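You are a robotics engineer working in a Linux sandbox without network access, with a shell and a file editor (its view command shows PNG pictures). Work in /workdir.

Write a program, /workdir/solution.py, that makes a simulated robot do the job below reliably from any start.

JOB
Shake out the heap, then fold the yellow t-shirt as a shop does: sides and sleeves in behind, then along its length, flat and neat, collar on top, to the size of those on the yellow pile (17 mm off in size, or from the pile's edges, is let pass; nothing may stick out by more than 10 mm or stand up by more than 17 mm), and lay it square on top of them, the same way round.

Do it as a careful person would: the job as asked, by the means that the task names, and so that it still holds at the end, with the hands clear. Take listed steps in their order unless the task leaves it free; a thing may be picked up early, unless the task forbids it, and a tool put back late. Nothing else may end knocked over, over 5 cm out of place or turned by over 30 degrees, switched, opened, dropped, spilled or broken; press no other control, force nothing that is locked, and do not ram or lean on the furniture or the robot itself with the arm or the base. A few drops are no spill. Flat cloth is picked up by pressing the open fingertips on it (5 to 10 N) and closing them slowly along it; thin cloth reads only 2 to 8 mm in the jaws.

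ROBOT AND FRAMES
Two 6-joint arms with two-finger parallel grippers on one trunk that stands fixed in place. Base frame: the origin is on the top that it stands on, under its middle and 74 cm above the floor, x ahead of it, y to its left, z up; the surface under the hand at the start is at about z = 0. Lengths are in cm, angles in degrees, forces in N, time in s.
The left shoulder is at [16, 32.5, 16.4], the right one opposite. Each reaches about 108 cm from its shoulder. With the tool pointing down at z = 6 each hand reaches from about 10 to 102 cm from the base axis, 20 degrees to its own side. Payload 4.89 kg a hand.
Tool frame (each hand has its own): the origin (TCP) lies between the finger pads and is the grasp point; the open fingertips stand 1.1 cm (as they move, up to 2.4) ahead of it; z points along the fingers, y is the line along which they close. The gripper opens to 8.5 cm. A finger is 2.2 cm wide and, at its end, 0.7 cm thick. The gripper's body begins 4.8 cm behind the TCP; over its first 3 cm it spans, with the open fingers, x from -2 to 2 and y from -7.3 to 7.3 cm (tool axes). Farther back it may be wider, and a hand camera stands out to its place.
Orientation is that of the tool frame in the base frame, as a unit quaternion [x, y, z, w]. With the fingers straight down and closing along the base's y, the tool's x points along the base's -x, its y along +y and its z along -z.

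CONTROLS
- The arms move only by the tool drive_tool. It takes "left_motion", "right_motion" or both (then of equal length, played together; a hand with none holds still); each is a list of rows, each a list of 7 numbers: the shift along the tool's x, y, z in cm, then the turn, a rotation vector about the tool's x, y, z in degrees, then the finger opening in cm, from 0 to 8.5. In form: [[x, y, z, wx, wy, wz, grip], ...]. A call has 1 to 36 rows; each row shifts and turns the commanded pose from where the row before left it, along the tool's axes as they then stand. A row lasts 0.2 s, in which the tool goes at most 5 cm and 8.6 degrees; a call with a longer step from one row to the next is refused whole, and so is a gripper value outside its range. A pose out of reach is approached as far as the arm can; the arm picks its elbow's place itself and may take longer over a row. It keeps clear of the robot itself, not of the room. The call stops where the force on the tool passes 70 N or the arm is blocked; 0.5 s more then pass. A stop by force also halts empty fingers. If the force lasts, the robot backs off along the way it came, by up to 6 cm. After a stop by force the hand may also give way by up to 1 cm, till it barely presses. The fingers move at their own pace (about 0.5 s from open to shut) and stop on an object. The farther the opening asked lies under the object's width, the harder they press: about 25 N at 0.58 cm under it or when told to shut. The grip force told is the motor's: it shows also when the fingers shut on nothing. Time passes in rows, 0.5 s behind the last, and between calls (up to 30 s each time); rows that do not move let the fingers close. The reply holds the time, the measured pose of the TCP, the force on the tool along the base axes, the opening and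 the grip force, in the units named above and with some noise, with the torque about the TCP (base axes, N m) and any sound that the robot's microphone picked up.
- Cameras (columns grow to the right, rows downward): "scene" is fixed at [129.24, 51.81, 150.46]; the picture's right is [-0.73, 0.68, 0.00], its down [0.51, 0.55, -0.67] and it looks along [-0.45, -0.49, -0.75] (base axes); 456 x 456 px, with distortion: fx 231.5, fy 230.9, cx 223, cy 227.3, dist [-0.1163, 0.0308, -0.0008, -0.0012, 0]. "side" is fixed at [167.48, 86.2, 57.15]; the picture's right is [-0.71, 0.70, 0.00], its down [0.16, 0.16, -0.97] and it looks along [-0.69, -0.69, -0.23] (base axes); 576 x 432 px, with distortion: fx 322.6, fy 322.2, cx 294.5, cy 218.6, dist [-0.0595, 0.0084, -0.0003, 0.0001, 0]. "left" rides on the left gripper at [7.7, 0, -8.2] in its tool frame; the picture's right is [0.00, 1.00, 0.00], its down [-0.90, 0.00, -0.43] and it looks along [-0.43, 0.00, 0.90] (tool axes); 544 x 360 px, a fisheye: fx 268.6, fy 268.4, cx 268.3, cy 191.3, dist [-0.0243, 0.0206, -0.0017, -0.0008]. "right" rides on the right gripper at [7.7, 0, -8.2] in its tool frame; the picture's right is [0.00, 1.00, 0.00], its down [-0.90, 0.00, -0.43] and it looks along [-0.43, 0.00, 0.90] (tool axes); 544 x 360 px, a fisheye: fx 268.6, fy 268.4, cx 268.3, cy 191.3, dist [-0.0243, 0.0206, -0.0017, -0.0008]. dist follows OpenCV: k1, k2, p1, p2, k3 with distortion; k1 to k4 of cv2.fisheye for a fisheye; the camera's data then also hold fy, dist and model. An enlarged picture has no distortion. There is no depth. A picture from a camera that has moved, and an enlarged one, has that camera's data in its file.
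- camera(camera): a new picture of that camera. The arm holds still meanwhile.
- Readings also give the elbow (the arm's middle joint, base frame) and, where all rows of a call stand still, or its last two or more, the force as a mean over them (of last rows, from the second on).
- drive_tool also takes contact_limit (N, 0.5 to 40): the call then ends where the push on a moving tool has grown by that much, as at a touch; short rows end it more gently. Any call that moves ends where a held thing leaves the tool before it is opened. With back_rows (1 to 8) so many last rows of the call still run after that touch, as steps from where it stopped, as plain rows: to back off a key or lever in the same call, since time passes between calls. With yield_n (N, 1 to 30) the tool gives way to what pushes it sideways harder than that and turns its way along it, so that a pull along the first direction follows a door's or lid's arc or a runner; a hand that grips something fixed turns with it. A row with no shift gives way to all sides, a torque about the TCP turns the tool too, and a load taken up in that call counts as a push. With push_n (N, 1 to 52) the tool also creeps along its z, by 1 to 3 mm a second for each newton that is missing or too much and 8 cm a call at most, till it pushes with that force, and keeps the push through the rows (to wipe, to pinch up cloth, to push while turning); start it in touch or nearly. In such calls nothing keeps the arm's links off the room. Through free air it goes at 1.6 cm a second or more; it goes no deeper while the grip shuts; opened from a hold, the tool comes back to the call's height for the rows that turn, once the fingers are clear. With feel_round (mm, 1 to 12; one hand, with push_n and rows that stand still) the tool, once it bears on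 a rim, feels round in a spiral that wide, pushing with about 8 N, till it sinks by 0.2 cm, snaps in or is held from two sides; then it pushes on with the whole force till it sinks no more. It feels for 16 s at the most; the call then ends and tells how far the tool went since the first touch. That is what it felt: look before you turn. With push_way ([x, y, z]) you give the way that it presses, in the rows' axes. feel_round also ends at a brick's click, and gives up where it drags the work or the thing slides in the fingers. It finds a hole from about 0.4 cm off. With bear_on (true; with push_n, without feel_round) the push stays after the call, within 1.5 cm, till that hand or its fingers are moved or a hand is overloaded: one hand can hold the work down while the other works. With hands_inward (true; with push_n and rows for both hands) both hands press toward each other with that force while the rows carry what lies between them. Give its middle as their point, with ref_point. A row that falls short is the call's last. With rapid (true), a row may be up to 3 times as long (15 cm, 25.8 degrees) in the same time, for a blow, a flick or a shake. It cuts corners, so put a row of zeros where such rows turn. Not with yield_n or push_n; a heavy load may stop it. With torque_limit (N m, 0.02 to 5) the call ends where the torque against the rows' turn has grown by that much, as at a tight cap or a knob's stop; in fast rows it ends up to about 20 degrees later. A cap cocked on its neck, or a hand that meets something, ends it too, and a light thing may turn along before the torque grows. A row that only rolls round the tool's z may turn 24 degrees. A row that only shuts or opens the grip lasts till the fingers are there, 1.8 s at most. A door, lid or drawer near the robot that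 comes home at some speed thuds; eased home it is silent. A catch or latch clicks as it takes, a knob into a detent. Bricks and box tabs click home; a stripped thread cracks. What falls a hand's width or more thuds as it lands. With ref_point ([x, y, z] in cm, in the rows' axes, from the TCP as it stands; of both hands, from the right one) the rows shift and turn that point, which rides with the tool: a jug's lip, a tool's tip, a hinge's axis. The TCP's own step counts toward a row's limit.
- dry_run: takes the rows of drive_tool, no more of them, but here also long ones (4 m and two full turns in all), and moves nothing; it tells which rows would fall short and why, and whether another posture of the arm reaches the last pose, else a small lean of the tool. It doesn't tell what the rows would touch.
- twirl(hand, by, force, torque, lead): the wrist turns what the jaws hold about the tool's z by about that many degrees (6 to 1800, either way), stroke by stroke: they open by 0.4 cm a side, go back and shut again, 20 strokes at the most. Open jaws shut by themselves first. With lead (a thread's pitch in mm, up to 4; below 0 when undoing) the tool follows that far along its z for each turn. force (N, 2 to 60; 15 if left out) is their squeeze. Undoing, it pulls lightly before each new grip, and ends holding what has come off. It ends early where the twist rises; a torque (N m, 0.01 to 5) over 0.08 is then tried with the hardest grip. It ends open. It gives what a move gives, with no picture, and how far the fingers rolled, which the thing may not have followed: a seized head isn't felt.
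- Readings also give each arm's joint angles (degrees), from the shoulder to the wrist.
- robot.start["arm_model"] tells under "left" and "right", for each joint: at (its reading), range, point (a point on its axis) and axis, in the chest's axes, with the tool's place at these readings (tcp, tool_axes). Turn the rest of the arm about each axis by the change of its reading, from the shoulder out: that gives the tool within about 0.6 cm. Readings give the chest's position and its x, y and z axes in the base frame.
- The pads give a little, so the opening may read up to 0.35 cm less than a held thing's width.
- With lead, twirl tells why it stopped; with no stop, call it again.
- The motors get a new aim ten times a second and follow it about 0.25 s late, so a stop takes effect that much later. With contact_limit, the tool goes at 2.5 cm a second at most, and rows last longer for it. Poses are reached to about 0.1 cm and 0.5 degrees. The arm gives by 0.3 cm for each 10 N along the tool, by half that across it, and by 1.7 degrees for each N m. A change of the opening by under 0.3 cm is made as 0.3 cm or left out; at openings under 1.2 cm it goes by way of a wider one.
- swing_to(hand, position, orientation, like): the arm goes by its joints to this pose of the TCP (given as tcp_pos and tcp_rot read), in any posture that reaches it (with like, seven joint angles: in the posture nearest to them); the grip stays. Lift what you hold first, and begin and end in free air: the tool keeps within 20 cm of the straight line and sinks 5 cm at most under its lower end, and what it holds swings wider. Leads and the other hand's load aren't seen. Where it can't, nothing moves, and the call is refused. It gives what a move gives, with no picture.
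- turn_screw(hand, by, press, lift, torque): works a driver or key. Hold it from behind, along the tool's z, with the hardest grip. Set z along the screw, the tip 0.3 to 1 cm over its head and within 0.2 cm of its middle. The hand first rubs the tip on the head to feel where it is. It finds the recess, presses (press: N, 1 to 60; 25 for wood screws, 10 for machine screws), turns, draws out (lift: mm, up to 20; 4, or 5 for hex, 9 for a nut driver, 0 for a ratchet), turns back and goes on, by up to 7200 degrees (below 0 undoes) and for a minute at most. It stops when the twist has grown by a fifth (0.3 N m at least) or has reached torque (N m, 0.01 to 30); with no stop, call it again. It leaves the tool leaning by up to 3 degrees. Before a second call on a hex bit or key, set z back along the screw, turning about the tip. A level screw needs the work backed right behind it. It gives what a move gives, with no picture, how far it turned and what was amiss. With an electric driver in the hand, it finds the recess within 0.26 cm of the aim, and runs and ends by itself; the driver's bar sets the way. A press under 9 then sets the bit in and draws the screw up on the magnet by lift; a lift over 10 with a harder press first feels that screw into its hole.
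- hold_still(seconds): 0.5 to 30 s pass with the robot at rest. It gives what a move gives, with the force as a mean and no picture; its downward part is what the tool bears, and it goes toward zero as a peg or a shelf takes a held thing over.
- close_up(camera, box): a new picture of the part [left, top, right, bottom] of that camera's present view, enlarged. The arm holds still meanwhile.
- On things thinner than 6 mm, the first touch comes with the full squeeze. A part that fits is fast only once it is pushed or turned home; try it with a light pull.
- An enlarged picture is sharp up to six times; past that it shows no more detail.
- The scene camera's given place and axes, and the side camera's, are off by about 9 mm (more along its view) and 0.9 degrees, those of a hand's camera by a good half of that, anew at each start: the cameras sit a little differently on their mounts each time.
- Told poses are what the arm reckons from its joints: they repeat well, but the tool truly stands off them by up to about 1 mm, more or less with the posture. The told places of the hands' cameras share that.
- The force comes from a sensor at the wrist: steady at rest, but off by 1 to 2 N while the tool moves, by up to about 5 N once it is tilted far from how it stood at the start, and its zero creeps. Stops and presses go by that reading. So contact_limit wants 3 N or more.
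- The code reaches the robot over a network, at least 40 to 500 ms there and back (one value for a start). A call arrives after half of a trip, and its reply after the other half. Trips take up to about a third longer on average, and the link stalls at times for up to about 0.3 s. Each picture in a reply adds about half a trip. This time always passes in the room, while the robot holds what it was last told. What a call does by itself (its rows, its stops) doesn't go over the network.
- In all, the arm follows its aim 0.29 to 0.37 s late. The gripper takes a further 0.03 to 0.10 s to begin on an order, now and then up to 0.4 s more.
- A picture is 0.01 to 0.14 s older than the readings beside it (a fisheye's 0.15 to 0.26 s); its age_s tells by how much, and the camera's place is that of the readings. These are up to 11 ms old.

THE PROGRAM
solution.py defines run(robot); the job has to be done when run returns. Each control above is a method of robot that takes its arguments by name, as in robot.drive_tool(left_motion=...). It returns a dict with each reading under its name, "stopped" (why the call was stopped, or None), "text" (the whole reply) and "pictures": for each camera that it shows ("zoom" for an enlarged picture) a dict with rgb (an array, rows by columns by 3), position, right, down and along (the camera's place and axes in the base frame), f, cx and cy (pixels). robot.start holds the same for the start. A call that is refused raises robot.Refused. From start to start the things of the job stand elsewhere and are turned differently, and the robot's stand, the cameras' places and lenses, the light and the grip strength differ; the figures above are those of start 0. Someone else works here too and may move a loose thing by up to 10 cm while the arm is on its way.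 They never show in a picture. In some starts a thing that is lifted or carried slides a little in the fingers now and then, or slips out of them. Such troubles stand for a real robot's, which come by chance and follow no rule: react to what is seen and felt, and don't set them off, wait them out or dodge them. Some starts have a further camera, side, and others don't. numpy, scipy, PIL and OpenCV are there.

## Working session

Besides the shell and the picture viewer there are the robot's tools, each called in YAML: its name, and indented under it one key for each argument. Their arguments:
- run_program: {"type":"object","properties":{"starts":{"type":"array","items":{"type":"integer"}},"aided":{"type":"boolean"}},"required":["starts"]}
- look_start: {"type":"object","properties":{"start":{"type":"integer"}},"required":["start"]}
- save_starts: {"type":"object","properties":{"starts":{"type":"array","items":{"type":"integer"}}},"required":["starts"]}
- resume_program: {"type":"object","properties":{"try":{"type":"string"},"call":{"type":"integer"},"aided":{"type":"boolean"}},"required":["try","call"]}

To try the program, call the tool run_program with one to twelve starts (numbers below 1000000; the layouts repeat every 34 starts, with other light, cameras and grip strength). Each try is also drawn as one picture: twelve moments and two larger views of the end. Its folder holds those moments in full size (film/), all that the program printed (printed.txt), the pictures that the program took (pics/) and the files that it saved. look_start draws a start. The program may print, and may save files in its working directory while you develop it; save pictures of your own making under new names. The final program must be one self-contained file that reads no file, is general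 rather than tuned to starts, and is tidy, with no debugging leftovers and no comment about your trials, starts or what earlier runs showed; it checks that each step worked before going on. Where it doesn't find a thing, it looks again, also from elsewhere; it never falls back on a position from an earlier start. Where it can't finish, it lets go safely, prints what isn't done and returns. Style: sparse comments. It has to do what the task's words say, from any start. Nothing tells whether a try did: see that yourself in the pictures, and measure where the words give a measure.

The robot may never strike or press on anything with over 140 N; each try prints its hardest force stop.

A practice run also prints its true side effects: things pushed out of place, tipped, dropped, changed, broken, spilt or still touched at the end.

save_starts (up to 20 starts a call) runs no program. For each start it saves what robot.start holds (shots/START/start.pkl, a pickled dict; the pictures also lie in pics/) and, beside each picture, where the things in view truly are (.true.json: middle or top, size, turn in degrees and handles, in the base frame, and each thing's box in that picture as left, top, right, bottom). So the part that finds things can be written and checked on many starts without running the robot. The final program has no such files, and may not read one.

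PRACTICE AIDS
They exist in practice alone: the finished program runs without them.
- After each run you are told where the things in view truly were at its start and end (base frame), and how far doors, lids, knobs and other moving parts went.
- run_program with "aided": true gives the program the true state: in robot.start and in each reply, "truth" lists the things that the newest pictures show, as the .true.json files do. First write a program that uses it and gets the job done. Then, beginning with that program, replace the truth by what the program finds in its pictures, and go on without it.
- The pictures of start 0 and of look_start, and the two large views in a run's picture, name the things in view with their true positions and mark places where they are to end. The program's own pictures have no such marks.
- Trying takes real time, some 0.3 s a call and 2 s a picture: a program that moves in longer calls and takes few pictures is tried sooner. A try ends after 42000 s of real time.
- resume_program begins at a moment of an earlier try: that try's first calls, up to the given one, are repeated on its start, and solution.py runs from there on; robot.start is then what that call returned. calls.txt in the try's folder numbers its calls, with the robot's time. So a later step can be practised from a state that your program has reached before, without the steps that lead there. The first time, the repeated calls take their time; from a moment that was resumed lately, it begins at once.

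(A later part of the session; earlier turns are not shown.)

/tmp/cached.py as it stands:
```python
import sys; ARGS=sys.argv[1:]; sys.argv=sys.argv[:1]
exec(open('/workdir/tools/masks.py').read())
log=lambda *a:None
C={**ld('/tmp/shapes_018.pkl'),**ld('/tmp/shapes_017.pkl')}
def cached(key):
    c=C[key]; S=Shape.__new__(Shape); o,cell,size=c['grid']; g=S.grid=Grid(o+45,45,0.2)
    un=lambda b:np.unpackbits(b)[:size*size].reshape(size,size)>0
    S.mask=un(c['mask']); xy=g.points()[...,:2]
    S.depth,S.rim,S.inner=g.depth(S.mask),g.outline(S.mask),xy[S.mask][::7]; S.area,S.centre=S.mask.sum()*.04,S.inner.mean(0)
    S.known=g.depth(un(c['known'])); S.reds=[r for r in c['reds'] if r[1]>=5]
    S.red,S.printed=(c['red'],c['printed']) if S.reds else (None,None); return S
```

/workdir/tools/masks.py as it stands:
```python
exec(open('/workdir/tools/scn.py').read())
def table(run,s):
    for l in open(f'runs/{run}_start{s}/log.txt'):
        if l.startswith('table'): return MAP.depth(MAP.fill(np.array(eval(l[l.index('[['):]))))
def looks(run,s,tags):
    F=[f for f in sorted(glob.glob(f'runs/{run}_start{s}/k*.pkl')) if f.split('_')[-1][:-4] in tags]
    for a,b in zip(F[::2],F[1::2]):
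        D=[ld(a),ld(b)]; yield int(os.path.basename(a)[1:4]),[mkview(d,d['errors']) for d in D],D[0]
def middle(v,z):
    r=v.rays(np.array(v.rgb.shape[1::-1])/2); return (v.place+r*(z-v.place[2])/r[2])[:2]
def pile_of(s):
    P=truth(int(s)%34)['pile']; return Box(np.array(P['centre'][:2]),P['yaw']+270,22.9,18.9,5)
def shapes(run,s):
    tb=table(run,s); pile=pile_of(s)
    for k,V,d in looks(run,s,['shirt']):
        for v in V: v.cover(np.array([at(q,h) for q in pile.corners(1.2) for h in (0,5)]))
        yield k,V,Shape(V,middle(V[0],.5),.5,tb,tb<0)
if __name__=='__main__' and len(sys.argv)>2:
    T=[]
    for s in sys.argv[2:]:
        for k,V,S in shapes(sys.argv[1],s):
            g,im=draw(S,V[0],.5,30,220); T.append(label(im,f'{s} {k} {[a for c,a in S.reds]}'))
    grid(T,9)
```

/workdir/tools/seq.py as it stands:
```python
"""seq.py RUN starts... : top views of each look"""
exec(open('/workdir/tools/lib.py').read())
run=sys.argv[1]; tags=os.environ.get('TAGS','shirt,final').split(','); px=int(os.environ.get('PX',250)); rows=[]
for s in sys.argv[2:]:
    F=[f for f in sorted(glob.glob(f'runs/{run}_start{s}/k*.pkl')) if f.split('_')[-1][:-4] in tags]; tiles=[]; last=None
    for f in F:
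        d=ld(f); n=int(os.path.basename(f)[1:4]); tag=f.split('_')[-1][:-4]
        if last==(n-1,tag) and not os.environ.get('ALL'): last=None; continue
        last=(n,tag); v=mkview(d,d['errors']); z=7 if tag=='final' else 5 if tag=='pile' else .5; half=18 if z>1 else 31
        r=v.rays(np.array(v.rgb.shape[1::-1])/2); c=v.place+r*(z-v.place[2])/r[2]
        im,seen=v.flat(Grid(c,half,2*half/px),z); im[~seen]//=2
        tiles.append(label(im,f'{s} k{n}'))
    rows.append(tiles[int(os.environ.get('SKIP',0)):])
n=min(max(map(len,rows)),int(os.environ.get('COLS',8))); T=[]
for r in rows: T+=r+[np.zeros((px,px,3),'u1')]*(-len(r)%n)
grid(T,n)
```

```bash
cd /workdir; for s in 68 69 71 74 78 81 86 70 84 89 80 96; do d=runs/019_start$s; echo "$s $(stat -c %y $d/log.txt | cut -c12-19) film $(stat -c %y $d/film.png | cut -c12-19) $(grep -o 'real=[0-9]*' $d/log.txt | tail -n1) $(grep -o 't=[0-9.]* ' $d/log.txt | tail -n1)"; done; cat /tmp/top3.py; cat /tmp/len.py
```

```text
68 10:37:46 film 00:00:00 real=6316 t=415.5 
69 10:40:02 film 00:00:00 real=6461 t=436.2 
71 10:32:08 film 00:00:00 real=6089 t=389.4 
74 11:02:20 film 00:00:00 real=7902 t=562.9 
78 10:41:13 film 00:00:00 real=6531 t=444.0 
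81 10:43:01 film 00:00:00 real=6647 t=492.3 
86 10:36:22 film 00:00:00 real=6344 t=435.8 
70 10:40:55 film 00:00:00 real=6614 t=452.3 
84 10:40:11 film 00:00:00 real=6581 t=443.4 
89 10:38:38 film 00:00:00 real=6477 t=435.2 
80 10:29:39 film 00:00:00 real=5835 t=383.5 
96 10:35:50 film 00:00:00 real=6207 t=361.4 
import sys; ARGS=sys.argv[1:]; sys.argv=sys.argv[:1]
exec(open('/workdir/tools/masks.py').read())
log=lambda *a:None
run=ARGS[0]; T=[]
for s in ARGS[1:]:
    tb=table(run,s); P=pile_of(s); pile=None
    for k,V,d in looks(run,s,['pile']):
        if dist(middle(V[0],5),P.centre)<12:
            c=pile.centre if pile else P.centre; pile=as_pile(V,c,tb) or pile
    for k,V,d in list(looks(run,s,['final']))[:1]:
        t=[t for t in d['truth'] if t['name']=='yellow t-shirt'][0]
        class GG(Grid):
            def points(self,z=0.0):
                uv=Grid.points(self)[...,:2]; return np.dstack([pile.xy(uv),z+0*uv[...,0]])
        gg=GG((11.4,0),16,0.1); H=relief(V,gg,np.arange(2,16,.25))
        print(s,k,{a:t[a] for a in t if a not in('box','name')}); print('   pile',pile.centre.round(2),round(pile.angle,1),'true',P.centre,P.angle, 'corners uv',P.uv(np.array(t['own_corners'])[:,:2]).round(1).tolist(), P.uv(t['neck'][:2]).round(1))
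        im=cv2.remap(V[0].rgb,V[0].pixels(gg.points(7)).astype('f4'),None,1)
        hm=cv2.applyColorMap(np.clip((H-4.5)*255/5,0,255).astype('u1'),cv2.COLORMAP_JET)[...,::-1].copy()
        for I in (im,hm): cv2.polylines(I,[gg.cells(pile.uv(P.corners())).round().astype('i4')],True,(0,0,255) if I is im else (255,255,255))
        T+=[label(im,f"{s} top {t['top_z']}"),hm]
grid(T,6)
exec(open('/tmp/cached.py').read())
def tt(d,name='yellow t-shirt'): return [t for t in d['truth'] if t['name']==name]
for run in ARGS:
  for d in sorted(glob.glob(f'runs/{run}_start*')):
    s=d.split('start')[1]; txt=open(d+'/log.txt').read()
    if 'top covered' not in txt: continue
    P=pile_of(s); F=sorted(glob.glob(d+'/k*.pkl')); out=''
    kend=[f for f in F if f.endswith('pilebox.pkl')][0]
    for f in F:
        if f>kend: break
        x=ld(f)
        if not isinstance(x,dict) or not x.get('truth'): continue
        for t in tt(x,'folded yellow t-shirt'):
            if t['centre'][2]>3: P=Box(np.array(t['centre'][:2]),P.angle+wrap(4*(t['yaw']-P.angle))/4,22.9,18.9,5)
        k=int(os.path.basename(f)[1:4])
        if (run,s,k) in C and tt(x):
            S=cached((run,s,k)); t=tt(x)[0]
            if 330<S.area<480 and k>20:
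                a=bearing(np.array(t['centre'][:2])-t['neck'][:2]); b=S.box(a); u=b.uv(S.rim)[:,0]
                out='table: neck u %.1f extent %.1f (%.1f) neck-fold corners %.1f'%(b.uv(t['neck'][:2])[0]-u.min(),np.ptp(u),b.length,np.sort(b.uv(np.array(t['corners'])[:,:2])[:,0])[2:].mean()-b.uv(t['neck'][:2])[0])
        if f.endswith('final.pkl') and tt(x): fin=tt(x)[0]
    c=P.uv(np.array(fin['corners'])[:,:2]); c=c[np.argsort(c[:,0])]; n=P.uv(fin['neck'][:2])
    print(run,s,out,'| pile: neck',n.round(1),'shoulders',c[:2,0].round(1),np.sort(c[:2,1]).round(1),'fold',c[2:,0].round(1),np.sort(c[2:,1]).round(1),'neck-fold %.1f'%(c[2:,0].mean()-n[0]))
```

```bash
cd /workdir; export OMP_NUM_THREADS=1; python /tmp/top3.py 019 68 69 74 78 81 86 70 84 89
```

```text
68 31 {'centre': [33.8, 38.4, 6.1], 'corners': [[19.9, 40.6, 6.2], [33.3, 25.2, 5.8], [46.6, 35.7, 6.5], [35.6, 52.7, 6.9]], 'top_z': 8.1, 'own_corners': [[23.7, 42.5, 6.0], [34.4, 50.3, 5.6], [30.7, 41.5, 6.4], [32.5, 42.8, 7.2]], 'lies_open': 0.29, 'neck': [26.4, 46.8, 5.1]}
   pile [33.53 38.3 ] 309.8 true [33.2 38.7] 309.0 corners uv [[2.5, -5.0], [3.2, 8.2], [7.7, -0.2], [7.8, 2.0]] [ 0.9 -0.2]
69 37 {'centre': [43.6, 32.6, 6.2], 'corners': [[34.5, 44.3, 5.5], [30.7, 27.2, 5.9], [50.8, 22.0, 5.7], [55.3, 37.6, 6.3]], 'top_z': 8.0, 'own_corners': [[34.2, 31.1, 5.7], [37.4, 38.6, 6.1], [38.9, 31.9, 6.0], [42.0, 38.2, 6.6]], 'lies_open': 0.29, 'neck': [31.8, 35.2, 5.1]}
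   pile [41.88 32.51] 346.4 true [41.6 32.8] 346.0 corners uv [[4.7, -3.4], [6.0, 4.6], [9.0, -1.5], [10.5, 5.3]] [ 1.4 -0. ]
74 39 {'centre': [35.4, 42.3, 6.2], 'corners': [[21.9, 46.7, 6.2], [33.7, 29.3, 6.5], [47.9, 37.9, 5.8], [35.1, 57.5, 5.9]], 'top_z': 8.4, 'own_corners': [[27.9, 45.9, 5.3], [33.9, 49.0, 5.4], [34.4, 50.0, 5.5], [33.6, 46.1, 7.6]], 'lies_open': 0.29, 'neck': [29.8, 54.0, 4.9]}
   pile [34.77 42.92] 302.4 true [34.6 43.2] 301.0 corners uv [[5.7, -4.4], [6.1, 2.4], [5.5, 3.3], [8.4, 0.6]] [-0.3  1.4]
78 37 {'centre': [43.1, 31.5, 6.2], 'corners': [[40.9, 45.4, 5.9], [28.7, 31.0, 6.0], [44.9, 19.0, 6.6], [56.0, 31.9, 5.3]], 'top_z': 8.0, 'own_corners': [[32.8, 34.8, 5.4], [39.2, 40.8, 5.4], [39.7, 31.2, 6.4], [43.7, 35.9, 7.1]], 'lies_open': 0.28, 'neck': [33.8, 38.4, 5.1]}
   pile [42.27 32.05] 318.4 true [42.1 32.1] 317.0 corners uv [[2.8, -4.4], [3.4, 4.4], [10.3, -2.3], [10.0, 3.9]] [ 1.1 -1.1]
81 35 {'centre': [35.7, 37.1, 6.2], 'corners': [[22.8, 42.4, 6.6], [33.3, 24.3, 6.5], [48.4, 33.1, 6.1], [39.4, 50.7, 5.8]], 'top_z': 8.1, 'own_corners': [[28.7, 43.1, 5.7], [36.1, 48.0, 6.1], [34.8, 40.3, 5.5], [29.7, 38.2, 6.1]], 'lies_open': 0.3, 'neck': [28.9, 47.2, 5.1]}
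   pile [34.8 37.8] 301.8 true [34.6 38. ] 301.0 corners uv [[4.0, -2.4], [3.7, 6.4], [9.6, 1.4], [8.8, -4.1]] [ 0.6 -0.1]
86 35 {'centre': [41.9, 35.5, 6.2], 'corners': [[34.9, 47.7, 6.0], [27.9, 32.4, 5.0], [47.3, 23.6, 6.0], [54.6, 38.8, 6.7]], 'top_z': 8.1, 'own_corners': [[32.1, 36.4, 5.4], [36.5, 41.5, 5.6], [40.9, 42.1, 6.0], [37.4, 32.1, 6.3]], 'lies_open': 0.29, 'neck': [30.7, 39.9, 4.9]}
   pile [41.48 35.57] 333.3 true [41.3 35.6] 332.0 corners uv [[3.0, -3.6], [4.4, 3.0], [8.0, 5.6], [9.6, -4.9]] [ 0.1 -1.2]
70 31 {'centre': [31.5, -47.2, 6.2], 'corners': [[43.2, -55.7, 5.3], [42.6, -38.3, 5.6], [21.6, -40.1, 6.7], [21.8, -55.8, 6.1]], 'top_z': 8.2, 'own_corners': [[40.0, -43.6, 5.4], [40.1, -49.8, 5.4], [33.7, -43.6, 6.5], [35.1, -50.9, 6.4]], 'lies_open': 0.27, 'neck': [43.4, -47.2, 5.1]}
   pile [ 33.05 -47.03] 181.3 true [ 33.4 -47.1] 180.0 corners uv [[4.8, -3.5], [4.7, 2.7], [11.1, -3.5], [9.7, 3.8]] [1.4 0.1]
84 31 {'centre': [36.1, -49.6, 6.2], 'corners': [[49.7, -44.8, 5.7], [30.4, -38.2, 6.8], [23.6, -54.0, 6.5], [43.5, -61.4, 5.1]], 'top_z': 8.3, 'own_corners': [[45.5, -50.3, 5.5], [42.5, -55.5, 5.6], [41.2, -47.0, 5.9], [37.0, -53.0, 6.9]], 'lies_open': 0.28, 'neck': [47.7, -52.5, 5.1]}
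   pile [ 36.8  -49.64] 160.0 true [ 37.  -49.7] 159.0 corners uv [[3.3, -2.5], [4.2, 3.4], [8.5, -4.0], [10.3, 3.1]] [ 0.5 -1.2]
89 33 {'centre': [40.8, -47.0, 6.2], 'corners': [[54.5, -50.9, 5.6], [47.0, -35.1, 6.2], [29.1, -43.0, 6.1], [34.5, -58.1, 6.0]], 'top_z': 8.0, 'own_corners': [[46.8, -41.2, 5.5], [50.4, -46.8, 5.6], [41.2, -42.9, 6.6], [45.9, -49.4, 6.3]], 'lies_open': 0.27, 'neck': [52.1, -43.2, 5.1]}
   pile [ 42.34 -46.75] 200.0 true [ 42.7 -46.8] 199.0 corners uv [[5.8, -4.0], [4.2, 2.5], [11.6, -4.2], [9.3, 3.5]] [ 1.4 -0.3]
```

View /workdir/view/g.png

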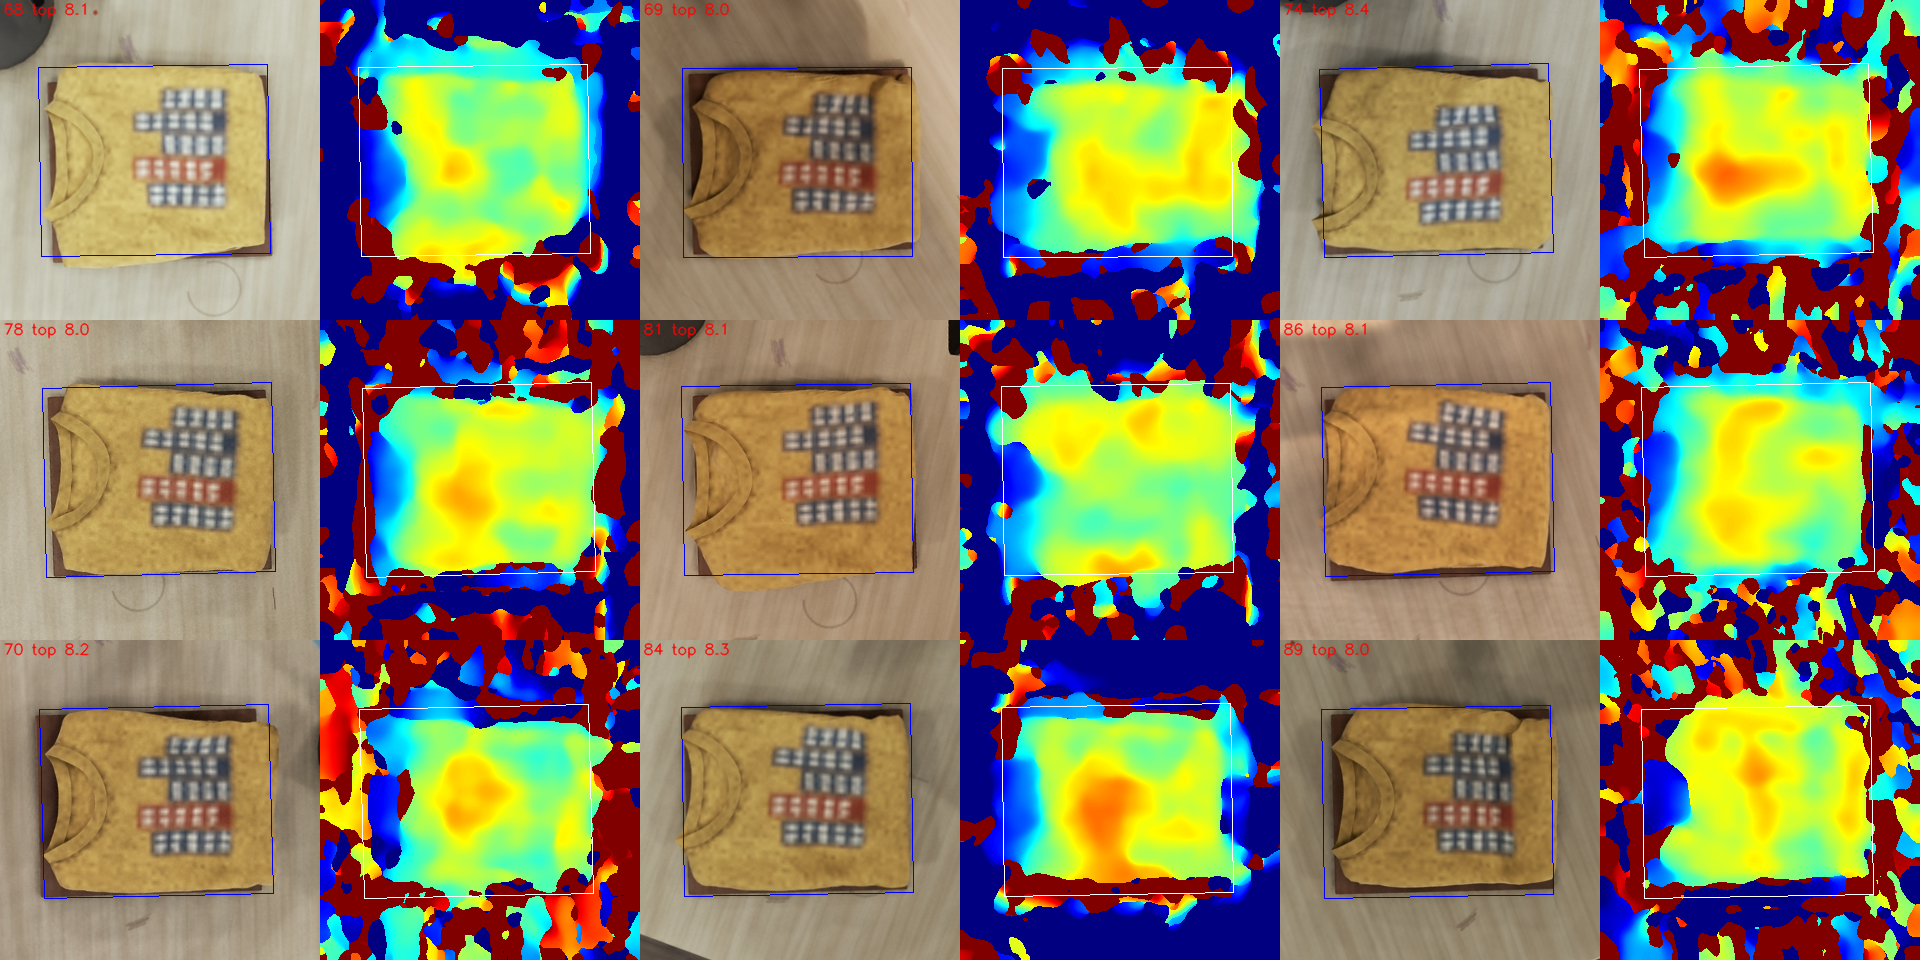

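```bash
cd /workdir; export OMP_NUM_THREADS=1; python /tmp/len.py 019 2>&1 | tail -n 12; cat /tmp/seq.py; cat /tmp/big.py
```

```text
019 68  | pile: neck [ 0.9 -0.2] shoulders [1.6 2.1] [-9.1 10.7] fold [22.  22.2] [-8.4  8.5] neck-fold 21.2
019 69  | pile: neck [ 1.4 -0. ] shoulders [1.8 2.2] [-8.1  9.4] fold [23.  23.6] [-8.3  8. ] neck-fold 21.9
019 70  | pile: neck [1.4 0.1] shoulders [1.6 2.2] [-8.8  8.6] fold [23.  23.2] [-7.   8.7] neck-fold 21.7
019 74  | pile: neck [-0.3  1.7] shoulders [-0.4  1.8] [-8.9  8. ] fold [22.8 23. ] [-8.1  8.5] neck-fold 23.1
019 78  | pile: neck [ 1.1 -1.1] shoulders [1.5 2.4] [-9.9  8.9] fold [21.8 22.4] [-7.7  9.3] neck-fold 21.0
019 81  | pile: neck [ 0.5 -0.1] shoulders [1.5 3. ] [-7.8 10.7] fold [22.4 22.7] [-8.1  9.4] neck-fold 22.0
019 84  | pile: neck [ 0.5 -1.2] shoulders [1.2 1.3] [-9.1  8.6] fold [21.7 22.4] [-8.4  8.8] neck-fold 21.6
019 86  | pile: neck [ 0.1 -1.2] shoulders [0.1 1.1] [-9.1  7.7] fold [21.7 22.4] [-7.8  9.1] neck-fold 22.0
019 89  | pile: neck [ 1.4 -0.4] shoulders [1.6 3.5] [-9.8  7.6] fold [22.8 23. ] [-8.1  7.9] neck-fold 21.6
import sys; ARGS=sys.argv[1:]; sys.argv=sys.argv[:1]
exec(open('/workdir/tools/masks.py').read())
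log=lambda *a:None
run=ARGS[0]; T=[]
for a in ARGS[1:]:
    s,_,n=a.partition(':'); n=int(n or 6); row=[]
    for k,V,S in itertools.islice(shapes(run,s),n):
        g,im=draw(S,V[0],.5,32,310); row.append(label(im,f'{s} k{k} {S.centre.round()}'))
    T+=row+[row[0]*0]*(-len(row)%6)
grid(T,6)
import sys; ARGS=sys.argv[1:]; sys.argv=sys.argv[:1]
exec(open('/workdir/tools/masks.py').read())
log=lambda *a:None
T=[]
for a in ARGS:
    run,s,kk=a.split(':'); tb=table(run,s)
    for k,V,d in looks(run,s,['shirt']):
        if k!=int(kk): continue
        g=Grid((20,8),45,.2); im=V[0].flat(g,.5)[0].copy()
        for c,r in (((6,42),8.5),((6,-42),8.5),((0,0),6)): cv2.circle(im,tuple(int(x) for x in g.cells(c)),int(r/.2),(255,0,0))
        T.append(label(im,a))
grid(T,4)
```

```bash
cd /workdir; export OMP_NUM_THREADS=1; python /tmp/seq.py 019 71:7 74:6 80:6 96:3; for s in 71 80 96; do echo "== $s"; grep -E "^(shape|hem|   tucked|   armpits|plan|gap|pinched|AGAIN|set down|SHORT)" runs/019_start$s/log.txt | cut -c1-200; done
```

```text
== 71
shape [11.2 17.8] area 291 cut 0.0 red []
hem [-25.3   8. ] 368.4 miss 1.37 red side 0.0
plan tips 27.4 (240, 150) lay [44. -9.] -60 1 pinch [[[15.1, 27.9, 2.5, 135.7, 17.9, -17.5, 0.0], [9.4, 7.0, 2.4, 225.7, 3.5, 3.6, 0.0]]]
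pinched t=101.4 real=1113 l:[15.13, 27.8, 2.76] F[0.9, -0.8, 4.4] w0.27 r:[9.34, 7.19, 2.69] F[-1.8, -0.9, 10.9] w0.41 
gap 47.4
shape [37.   2.2] area 984 cut 0.0 red [([43.8, -8.8], np.float64(8.1))]
hem [ 50.6 -23. ] 118.4 miss 0.19 red side -1.950447726696947
   tucked 8.7 top 12.3 reach 22.9 -24.3
   armpits [np.float64(18.6), np.float64(20.5)]
plan hem 21.4 (0, 0) lay [16.  5.] 180 -1 pinch [[[43.0, 21.2, 2.4, -151.8, 8.8, 4.7, 0.0], [18.0, 7.8, 2.4, 28.2, 4.4, 2.4, 0.0]]]
pinched t=151.7 real=2330 l:[43.09, 21.17, 2.69] F[-2.9, -2.1, 10.0] w0.2 r:[18.15, 7.86, 2.72] F[1.6, -0.4, 8.2] w0.44 
gap 30.8
shape [35.   5.3] area 1355 cut 0.0 red []
hem [58.1  4.6] 178.8 miss 0.17 red side 0.0
   tucked 1.0 top 0.6 reach 17.9 -19.2
   armpits [np.float64(17.1), np.float64(17.9)]
plan hem 24.2 (0, 0) lay [16.  5.] 180 -1 pinch [[[15.4, 19.8, 2.4, -91.6, -0.3, -10.0, 0.0], [14.6, -8.6, 2.4, 88.4, -0.1, -5.0, 0.0]]]
pinched t=189.8 real=2956 l:[15.47, 19.64, 2.67] F[0.2, -2.5, 6.7] w0.31 r:[14.66, -8.47, 2.68] F[1.0, -1.1, 11.7] w0.41 
gap 30.7
shape [34.7  5.4] area 1359 cut 0.0 red []
hem [57.7  5.8] 181.8 miss 0.22 red side 0.0
   tucked 0.5 top 0.1 reach 18.0 -18.6
   armpits [np.float64(12.7), np.float64(15.9)]
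plan hem 26.0 (0, 0) lay [16.  5.] 180 -1 pinch [[[14.4, 18.8, 2.4, -88.4, 0.3, -10.0, 0.0], [15.2, -9.6, 2.4, 91.6, 0.1, -5.0, 0.0]]]
pinched t=227.8 real=3557 l:[14.51, 18.72, 2.72] F[0.2, -1.5, 5.9] w0.27 r:[15.25, -9.51, 2.7] F[0.6, 0.0, 5.5] w0.24 
gap 31.2
shape [32.3  6.7] area 1357 cut 0.0 red []
hem [55.2  7.7] 183.1 miss 0.27 red side 0.0
   tucked 0.5 top 0.1 reach 17.9 -17.9
   armpits [np.float64(13.3), np.float64(13.0)]
plan hem 28.6 (0, 0) lay [16.  5.] 180 -1 pinch [[[11.6, 19.5, 2.5, -87.2, 0.7, -15.0, 0.0], [13.0, -8.8, 2.4, 92.8, 0.2, -5.0, 0.0]]]
pinched t=269.5 real=4086 l:[11.73, 19.38, 2.71] F[0.9, -2.2, 9.4] w0.24 r:[13.08, -8.64, 2.7] F[0.2, 1.6, 5.1] w0.24 
gap 30.4
shape [34.5  6.4] area 1349 cut 0.0 red []
hem [57.6  5.7] 179.9 miss 0.21 red side 0.0
   tucked 0.9 top 0.6 reach 17.1 -18.9
   armpits [np.float64(0.0), np.float64(16.3)]
plan tips 5.6 (0, 0) lay [56. -6.] -45 1 pinch [[[49.9, 23.7, 2.5, -136.9, 10.9, 10.3, 0.0], [15.0, -9.0, 2.4, 43.1, -7.3, -6.8, 0.0]]]
pinched t=314.8 real=4701 l:[49.92, 23.7, 2.68] F[-0.7, -1.0, 5.3] w0.41 r:[14.93, -8.99, 2.67] F[0.5, 0.1, 2.3] w0.27 
gap 50.1
shape [50.2  1.2] area 850 cut 0.027 red []
shape [49.9  1.2] area 848 cut 0.0 red []
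hem [ 64.2 -25.8] 114.6 miss 0.77 red side 0.0
   armpits [np.float64(26.2), np.float64(36.5)]
plan tips 7.6 (0, 0) lay [16.  8.] 165 -1 pinch [[[71.8, 10.2, 2.4, -174.4, 10.0, 1.0, 0.0], [33.0, 6.4, 2.4, 5.6, -10.0, -1.0, 0.0]]]
pinched t=368.8 real=5460 l:[71.93, 10.14, 2.66] F[-1.3, -1.3, 5.4] w0.48 r:[33.13, 6.41, 2.67] F[1.1, -0.5, 7.5] w0.37 
AGAIN the shirt slipped out of a hand
set down [False  True] [[67.6, 19.2, 47.4, -104.9, -2.0, 11.1, 0.0], [55.5, -27.0, 47.4, 75.1, -2.6, -9.5, 0.0]] [54. 24.] 60
== 80
shape [ 3.9 16. ] area 287 cut 0.0 red []
hem [  8.5 -20.8] 90.8 miss 1.37 red side 0.0
plan line 0.3 (0, 0) lay [-53.   9.] -135 1 pinch [[[-6.4, 19.3, 2.5, -225.0, 10.6, -10.6, 0.0], [42.0, -42.0, 30.4, 0.0, 0.0, 0.0, 8.5]]]
pinched t=111.3 real=1199 l:[-6.36, 19.12, 2.79] F[-2.6, 0.4, 9.1] w0.3 r:[42.02, -42.0, 30.33] F[0.1, 0.5, 0.0] w0.0 
shape [-35.   25.3] area 434 cut 0.0 red [([-41.5, 25.8], np.float64(13.3))]
hem [-61.7  52.1] 313.8 miss 0.91 red side -4.109504884382974
plan tips 41.0 (300, 0) lay [-48.  39.] 120 -1 pinch [[[-19.1, 34.4, 2.4, 158.1, -9.3, 3.7, 0.0], [-50.5, 9.8, 2.4, 38.1, -7.9, -6.2, 0.0]]]
pinched t=154.4 real=1953 l:[-19.3, 34.29, 2.81] F[-2.4, -1.4, 11.4] w0.37 r:[-50.57, 9.87, 2.69] F[0.7, 1.1, 5.6] w0.78 
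gap 49.2
shape [-44.7  32.9] area 538 cut 0.0 red [([-54.6, 28.4], np.float64(27.3))]
hem [-78.5  43.1] -12.8 miss 0.75 red side -10.56056321927413
   armpits [np.float64(45.2), np.float64(0.0)]
plan tips 47.6 (0, 90) lay [-46.  42.] 120 -1 pinch [[[-66.0, 30.6, 2.4, -17.9, 4.8, -1.5, 0.0], [-34.0, 19.6, 2.4, 252.1, -9.2, -28.5, 0.0]]]
pinched t=216.7 real=3205 l:[-66.12, 30.63, 2.99] F[-0.5, 1.7, 11.3] w0.48 r:[-34.08, 19.61, 2.8] F[-2.8, 1.4, 6.6] w0.33 
gap 39.1
shape [-35.1  35.7] area 865 cut 0.0 red [([-39.5, 45.9], np.float64(21.3))]
hem [-55.   58.1] 311.0 miss 0.15 red side 5.830468130541105
   tucked 7.3 top 12.9 reach 22.1 -21.2
   armpits [np.float64(25.3), np.float64(19.3)]
plan tips 45.8 (0, 0) lay [-51.  37.] 120 -1 pinch [[[-23.4, 53.5, 2.5, -110.8, -8.9, -23.4, 0.0], [-37.8, 15.7, 2.5, 69.2, -7.1, -18.7, 0.0]]]
pinched t=266.6 real=4081 l:[-23.63, 53.35, 2.88] F[-1.6, -0.8, 9.5] w0.44 r:[-37.85, 15.72, 2.72] F[-2.1, 1.7, 8.3] w0.44 
gap 51.0
shape [-45.   28.7] area 905 cut 0.0 red []
hem [-64.6  51. ] 310.0 miss 0.73 red side 0.0
   armpits [np.float64(36.1), np.float64(22.5)]
plan tips 50.1 (60, 0) lay [-48.  39.] 120 -1 pinch [[[-30.8, 50.3, 2.5, -52.5, 12.2, -15.9, 0.0], [-48.3, 8.5, 2.4, 67.5, -3.8, -9.2, 0.0]]]
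pinched t=320.2 real=4814 l:[-30.89, 50.11, 2.83] F[-1.6, -1.4, 7.9] w0.37 r:[-48.37, 8.6, 2.73] F[-1.2, 1.5, 6.6] w0.33 
gap 49.5
shape [-42.  28.] area 1077 cut 0.0 red []
hem [-56.3  51.2] 301.0 miss 0.14 red side 0.0
   tucked 7.3 top 11.9 reach 24.6 -23.1
   armpits [np.float64(18.8), np.float64(19.2)]
plan hem 67.3 (0, 0) lay [-14.   6.] -45 1 pinch [[[-22.2, 21.6, 2.4, -148.3, 4.3, 2.6, 0.0], [-46.2, 6.8, 2.4, 31.7, -8.5, -5.2, 0.0]]]
pinched t=368.2 real=5424 l:[-22.29, 21.57, 2.68] F[-0.4, -0.1, 3.5] w0.59 r:[-46.24, 6.85, 2.69] F[0.4, 1.4, 4.3] w0.22 
gap 29.8
== 96
shape [15.1  9.7] area 286 cut 0.0 red []
hem [45.9 30.2] 220.8 miss 1.36 red side 0.0
plan tips 53.1 (270, 0) lay [ 9. -1.] -135 -1 pinch [[[6.6, 15.0, 2.4, 221.3, -7.5, -6.6, 0.0], [19.8, -0.0, 2.4, 131.3, 6.6, -7.5, 0.0]]]
pinched t=151.8 real=1278 l:[6.64, 14.79, 2.82] F[1.4, -2.2, 11.9] w0.33 r:[19.86, 0.11, 2.84] F[0.0, -0.3, 9.5] w0.33 
gap 40.5
shape [12.7 12. ] area 847 cut 0.109 red []
shape [12.9 12. ] area 838 cut 0.116 red []
hem [ -8.6 -10. ] 46.1 miss 0.26 red side 0.0
   tucked 9.8 top 16.3 reach 18.7 -23.1
   armpits [np.float64(26.2), np.float64(21.7)]
plan tips 105.3 (180, 90) lay [ 9. -1.] -135 1 pinch [[[10.0, 29.6, 2.4, 104.6, 7.6, -29.0, 0.0], [20.5, -10.4, 2.4, 194.6, 0.0, 0.0, 0.0]]]
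pinched t=254.0 real=4240 l:[10.17, 29.51, 2.81] F[1.4, 1.4, 7.0] w0.37 r:[20.5, -10.37, 2.82] F[-1.1, 0.5, 6.1] w0.41 
gap 47.8
shape [14.7  9.2] area 846 cut 0.103 red []
shape [14.7  9.3] area 842 cut 0.114 red []
hem [  2.5 -17.9] 66.6 miss 0.8 red side 0.0
   armpits [np.float64(35.6), np.float64(15.9)]
plan tips 62.2 (330, 0) lay [ 9. -1.] -135 -1 pinch [[[-9.5, 13.0, 2.4, 331.4, -8.8, 4.8, 0.0], [32.9, 14.0, 2.4, 181.4, 10.0, 0.2, 0.0]]]
pinched t=341.0 real=5454 l:[-9.5, 12.92, 2.99] F[0.7, 0.8, 8.0] w0.44 r:[32.94, 14.03, 2.62] F[-2.4, -0.3, 7.6] w0.33 
gap 46.1
```

View /workdir/view/g.png

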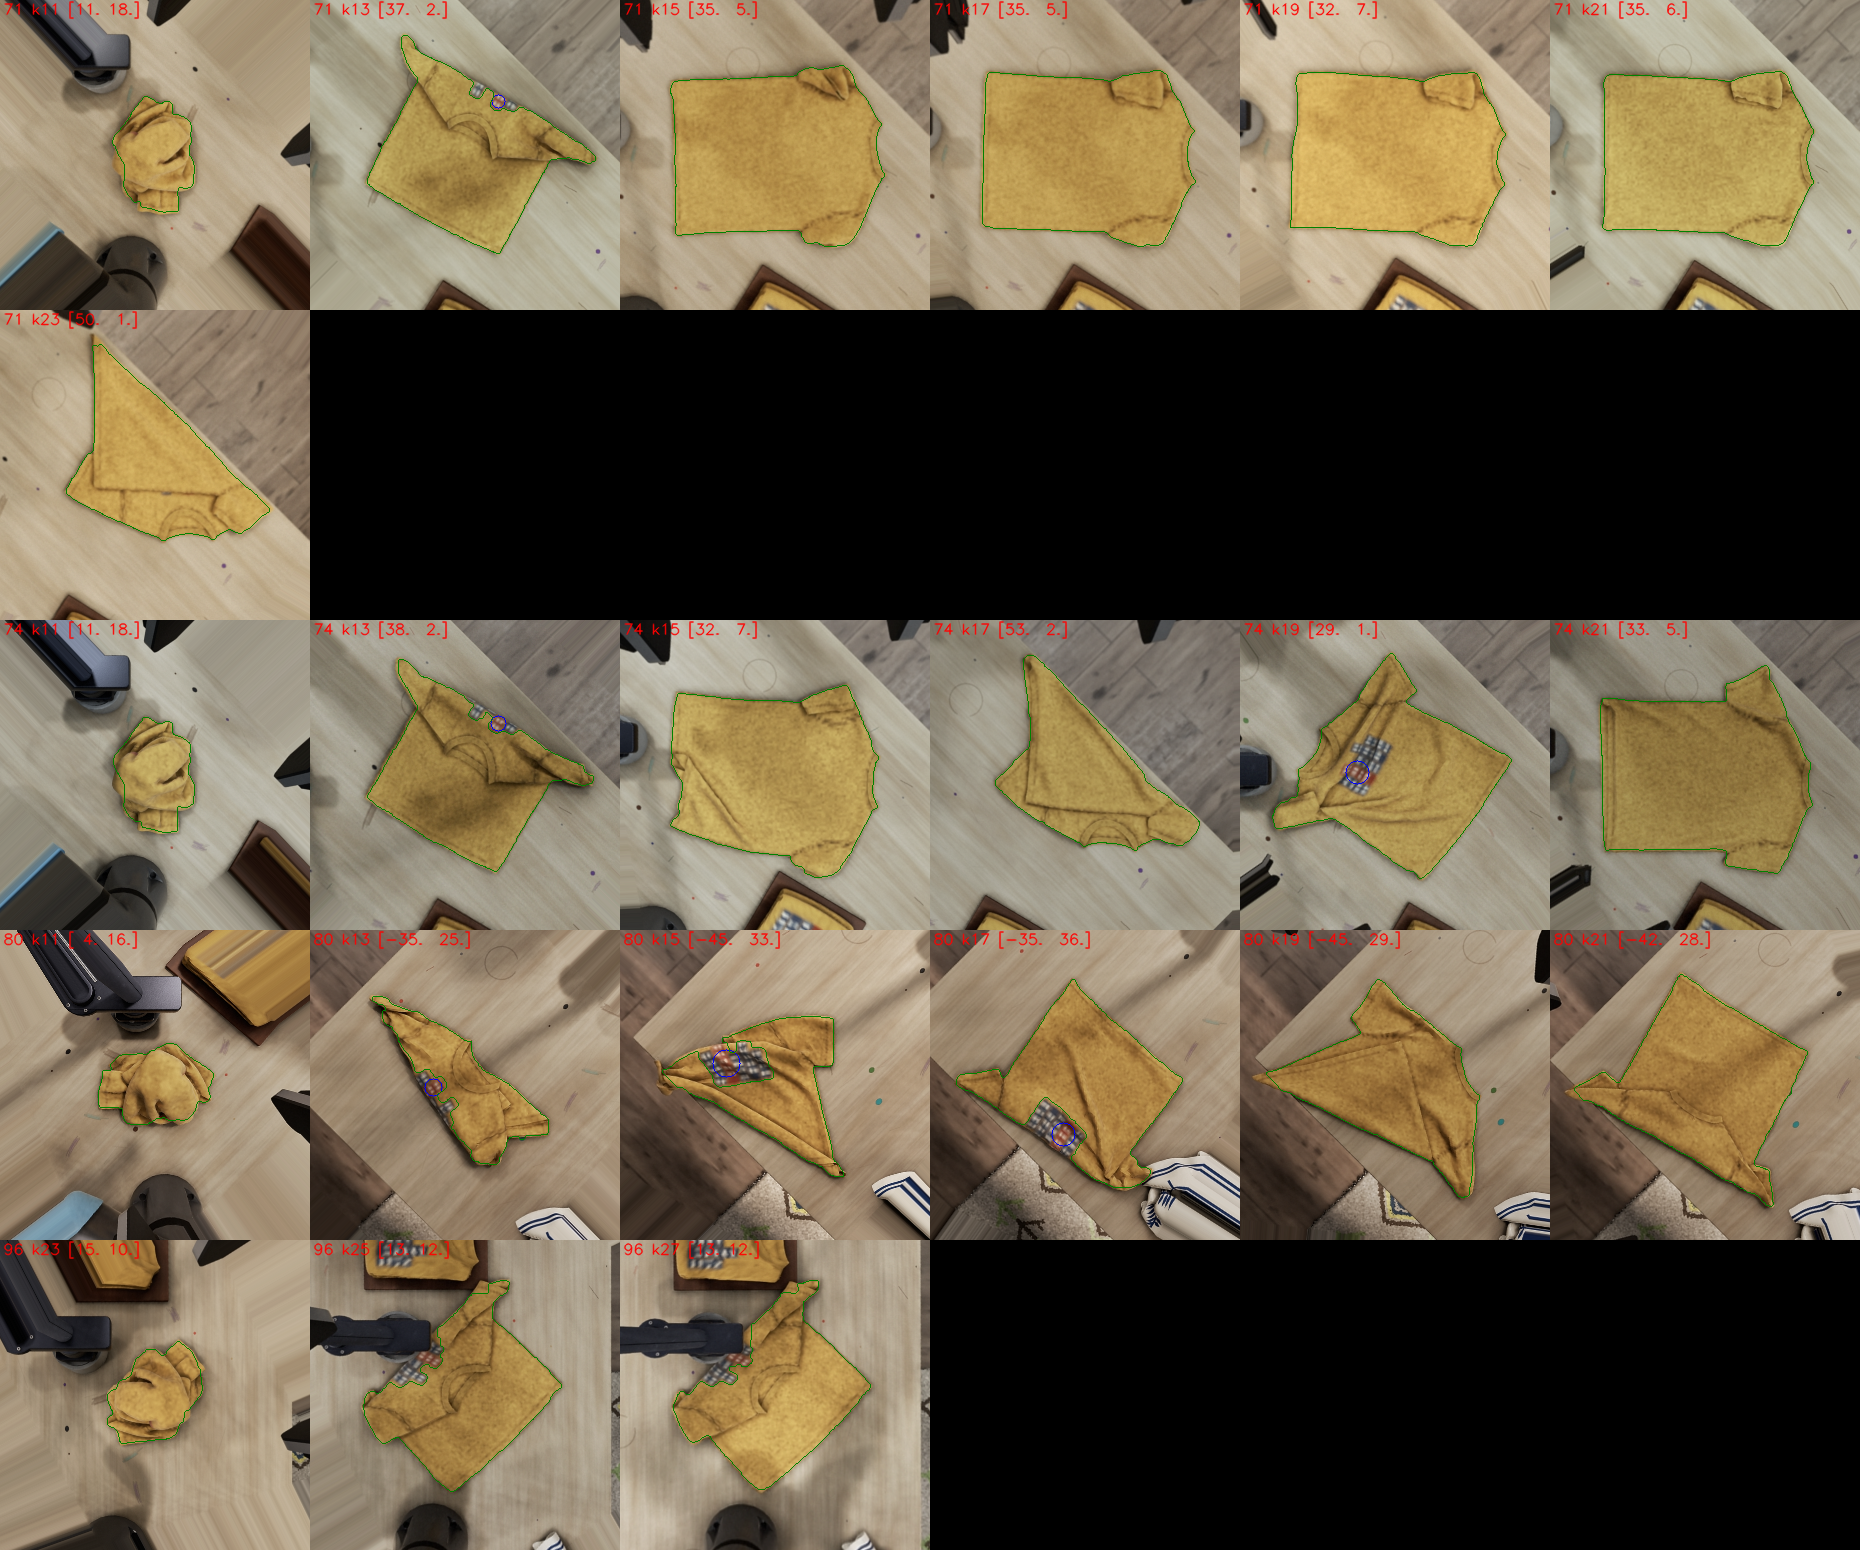

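```bash
cd /workdir; export OMP_NUM_THREADS=1; for s in 68 81 69 78 86 70 84 89 74; do echo "== $s"; grep -E -A6 "^hem fold" runs/019_start$s/log.txt | grep -E "^(hem fold|pinched|released)" | cut -c1-260; done; cat /tmp/laid.py; cat tools/masks.py
```

```text
== 68
hem fold 0.9 [[[58.1, 23.4, 2.4, -62.0, -4.7, 8.8, 0.0], [64.5, 11.3, 2.4, 118.0, 4.7, -8.8, 0.0]]] [[24.2, 5.3, 4.3, -62.0, -31.2, -5.3, 0.0], [30.7, -6.6, 4.4, 118.0, -17.4, -20.6, 0.0]]
pinched t=278.8 real=4143 l:[58.17, 23.31, 2.88] F[-3.1, -1.7, 10.6] w0.49 r:[64.57, 11.36, 2.78] F[-1.9, 0.1, 7.0] w0.38 
released t=285.5 real=4358 l:[20.28, 3.24, 9.52] F[0.1, -0.3, -0.4] w1.57 r:[26.51, -8.6, 9.42] F[0.0, 1.0, -1.3] w1.65 
== 81
hem fold 1.0 [[[58.2, 22.2, 2.4, -62.7, -4.6, 8.9, 0.0], [64.6, 9.9, 2.4, 117.3, 4.6, -8.9, 0.0]]] [[24.0, 4.5, 4.3, -62.7, -31.2, -4.9, 0.0], [30.4, -7.5, 4.4, 117.3, -19.9, -15.9, 0.0]]
pinched t=331.1 real=4500 l:[58.33, 22.12, 2.84] F[-0.9, -1.1, 9.2] w0.61 r:[64.61, 9.96, 2.83] F[-2.2, 0.3, 6.1] w0.29 
released t=338.3 real=4740 l:[20.18, 2.33, 9.49] F[-0.9, 1.2, -1.1] w1.56 r:[26.05, -9.53, 9.34] F[0.2, 1.1, 0.3] w1.56 
== 69
hem fold 6.9 [[[30.9, -25.5, 2.4, -25.1, 31.7, -14.8, 0.0], [17.8, -19.4, 2.4, -25.1, 9.1, -4.2, 0.0]]] [[46.3, 9.0, 4.4, -25.1, 30.8, 18.7, 0.0], [32.8, 14.6, 4.4, -25.1, -2.7, 17.8, 0.0]]
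pinched t=342.7 real=4828 l:[31.0, -25.51, 2.93] F[0.9, 1.5, 4.0] w0.24 r:[17.97, -19.32, 2.91] F[0.1, 1.3, 6.6] w0.44 
released t=349.1 real=4993 l:[48.35, 12.9, 9.47] F[0.3, 0.6, -1.2] w1.64 r:[34.75, 18.69, 9.43] F[-0.3, 1.7, 0.4] w1.56 
== 78
hem fold 21.0 [[[30.3, -25.2, 2.3, -21.2, 37.3, -14.5, 0.0], [17.0, -20.0, 2.5, -21.2, 14.0, -5.4, 0.0]]] [[43.7, 10.4, 4.5, -21.2, 33.4, 3.1, 0.0], [29.5, 15.9, 4.3, -21.2, -8.6, 19.4, 0.0]]
pinched t=350.3 real=4943 l:[30.33, -25.18, 2.8] F[2.7, 1.0, 7.2] w0.48 r:[17.14, -19.9, 2.93] F[1.4, 0.0, 6.5] w0.45 
released t=356.8 real=5094 l:[45.27, 14.98, 9.61] F[0.9, 0.2, 1.7] w1.63 r:[31.22, 20.16, 9.34] F[-0.4, 0.1, -0.1] w1.57 
== 86
hem fold 4.2 [[[8.5, 15.5, 2.4, 35.0, -4.1, -2.9, 0.0], [19.8, 23.4, 2.4, 395.0, 24.6, 17.2, 0.0]]] [[29.8, -15.8, 4.5, 35.0, -6.6, -16.8, 0.0], [41.6, -8.8, 4.3, 395.0, 32.4, -20.1, 0.0]]
pinched t=326.2 real=4340 l:[8.55, 15.31, 2.71] F[2.1, -0.3, 11.6] w0.65 r:[20.06, 23.5, 2.97] F[0.2, -0.4, 10.6] w0.51 
released t=333.1 real=4549 l:[32.57, -19.72, 9.51] F[0.3, 1.6, 0.5] w1.6 r:[44.31, -12.62, 9.33] F[1.6, 0.5, 0.1] w1.56 
== 70
hem fold 1.4 [[[61.3, 3.9, 2.4, -87.0, -0.5, 10.0, 0.0], [61.9, -9.1, 2.4, 93.0, 0.5, -10.0, 0.0]]] [[23.3, 2.1, 4.3, -87.0, -30.7, 13.4, 0.0], [24.1, -10.6, 4.4, 93.0, -25.0, -1.3, 0.0]]
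pinched t=301.2 real=4365 l:[61.27, 3.81, 2.84] F[-2.3, -2.5, 9.6] w0.45 r:[62.0, -8.99, 2.86] F[-1.3, 2.0, 8.6] w0.27 
released t=308.3 real=4571 l:[19.03, 2.04, 9.49] F[0.6, -0.9, 0.3] w1.59 r:[19.34, -10.88, 9.32] F[0.2, -0.7, -1.2] w1.56 
== 84
hem fold 1.7 [[[59.0, 6.1, 2.4, -86.8, -0.3, 5.0, 0.0], [59.7, -7.0, 2.4, 93.2, 0.6, -10.0, 0.0]]] [[21.1, 4.4, 4.3, -86.8, -30.8, 13.3, 0.0], [22.0, -8.7, 4.4, 93.2, -25.0, -1.4, 0.0]]
pinched t=298.4 real=4271 l:[58.93, 6.01, 2.78] F[-2.1, -0.8, 8.7] w0.44 r:[59.68, -6.96, 2.9] F[-1.7, 1.7, 9.8] w0.24 
released t=305.3 real=4527 l:[17.06, 4.39, 9.53] F[-0.2, 0.1, -0.4] w1.64 r:[17.17, -9.11, 9.39] F[0.7, 0.7, -0.2] w1.64 
== 89
hem fold 1.3 [[[69.9, -1.8, 2.4, -87.4, -0.5, 10.0, 0.0], [70.5, -14.7, 2.4, 92.6, 0.5, -10.0, 0.0]]] [[31.7, -3.5, 4.3, -87.4, -30.4, 8.6, 0.0], [32.7, -16.0, 4.5, 92.6, -20.0, -0.9, 0.0]]
pinched t=311.1 real=4435 l:[69.9, -1.91, 2.85] F[-1.6, 0.0, 8.5] w0.28 r:[70.5, -14.66, 2.93] F[-2.5, -1.3, 11.4] w0.53 
released t=318.8 real=4681 l:[26.86, -3.57, 9.22] F[-0.8, -1.5, -0.3] w1.57 r:[27.72, -16.07, 9.37] F[-1.2, 0.1, -1.3] w1.57 
== 74
hem fold 0.9 [[[14.2, 9.7, 2.4, -85.2, -0.4, 5.0, 0.0], [15.3, -3.3, 2.5, 94.8, 1.7, -19.9, 0.0]]] [[51.8, 13.0, 4.2, -85.2, 34.0, 12.9, 0.0], [52.9, 0.3, 4.2, 94.8, 35.7, -7.0, 0.0]]
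pinched t=437.5 real=6565 l:[14.3, 9.5, 2.85] F[-0.3, -2.1, 8.7] w0.48 r:[15.41, -3.26, 2.95] F[1.3, 2.3, 6.7] w0.48 
released t=444.2 real=6688 l:[56.58, 13.52, 9.22] F[0.5, -1.5, -0.6] w1.6 r:[57.68, 0.72, 9.19] F[0.0, 1.2, 0.0] w1.6 
import sys; ARGS=sys.argv[1:]; sys.argv=sys.argv[:1]
exec(open('/workdir/tools/masks.py').read())
run=ARGS[0]; T=[]
for s in ARGS[1:]:
    P=pile_of(s); t=open(f'runs/{run}_start{s}/log.txt').read()
    i=t.rindex('\nstack'); print('==',s); print('\n'.join(l[:260] for l in t[i+1:].split('\n')[:6] if not l.startswith(' ')))
    for f in sorted(glob.glob(f'runs/{run}_start{s}/k*side-*.pkl')):
        d=ld(f); tt=[x for x in d['truth'] if x['name']=='yellow t-shirt']
        if 'hemfold' in f: continue
        im=d['pic']['rgb']; T.append(label(cv2.resize(im,(320,int(320*im.shape[0]/im.shape[1])))[:320],s+' '+f.split('side-')[1][:-4]))
        if tt: x=tt[0]; print('  ',f.split('side-')[1][:-4],'centre',P.uv(x['centre'][:2]).round(1),'corners',P.uv(np.array(x['corners'])[:,:2]).round(1).tolist(),'neck',P.uv(x['neck'][:2]).round(1))
grid(T,6)
exec(open('/workdir/tools/scn.py').read())
def table(run,s):
    for l in open(f'runs/{run}_start{s}/log.txt'):
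        if l.startswith('table'): return MAP.depth(MAP.fill(np.array(eval(l[l.index('[['):]))))
def looks(run,s,tags):
    F=[f for f in sorted(glob.glob(f'runs/{run}_start{s}/k*.pkl')) if f.split('_')[-1][:-4] in tags]
    for a,b in zip(F[::2],F[1::2]):
        D=[ld(a),ld(b)]; yield int(os.path.basename(a)[1:4]),[mkview(d,d['errors']) for d in D],D[0]
def middle(v,z):
    r=v.rays(np.array(v.rgb.shape[1::-1])/2); return (v.place+r*(z-v.place[2])/r[2])[:2]
def pile_of(s):
    P=truth(int(s)%34)['pile']; return Box(np.array(P['centre'][:2]),P['yaw']+270,22.9,18.9,5)
def shapes(run,s):
    tb=table(run,s); pile=pile_of(s)
    for k,V,d in looks(run,s,['shirt']):
        for v in V: v.cover(np.array([at(q,h) for q in pile.corners(1.2) for h in (0,5)]))
        yield k,V,Shape(V,middle(V[0],.5),.5,tb,tb<0)
if __name__=='__main__' and len(sys.argv)>2:
    T=[]
    for s in sys.argv[2:]:
        for k,V,S in shapes(sys.argv[1],s):
            g,im=draw(S,V[0],.5,30,220); T.append(label(im,f'{s} {k} {[a for c,a in S.reds]}'))
    grid(T,9)
```

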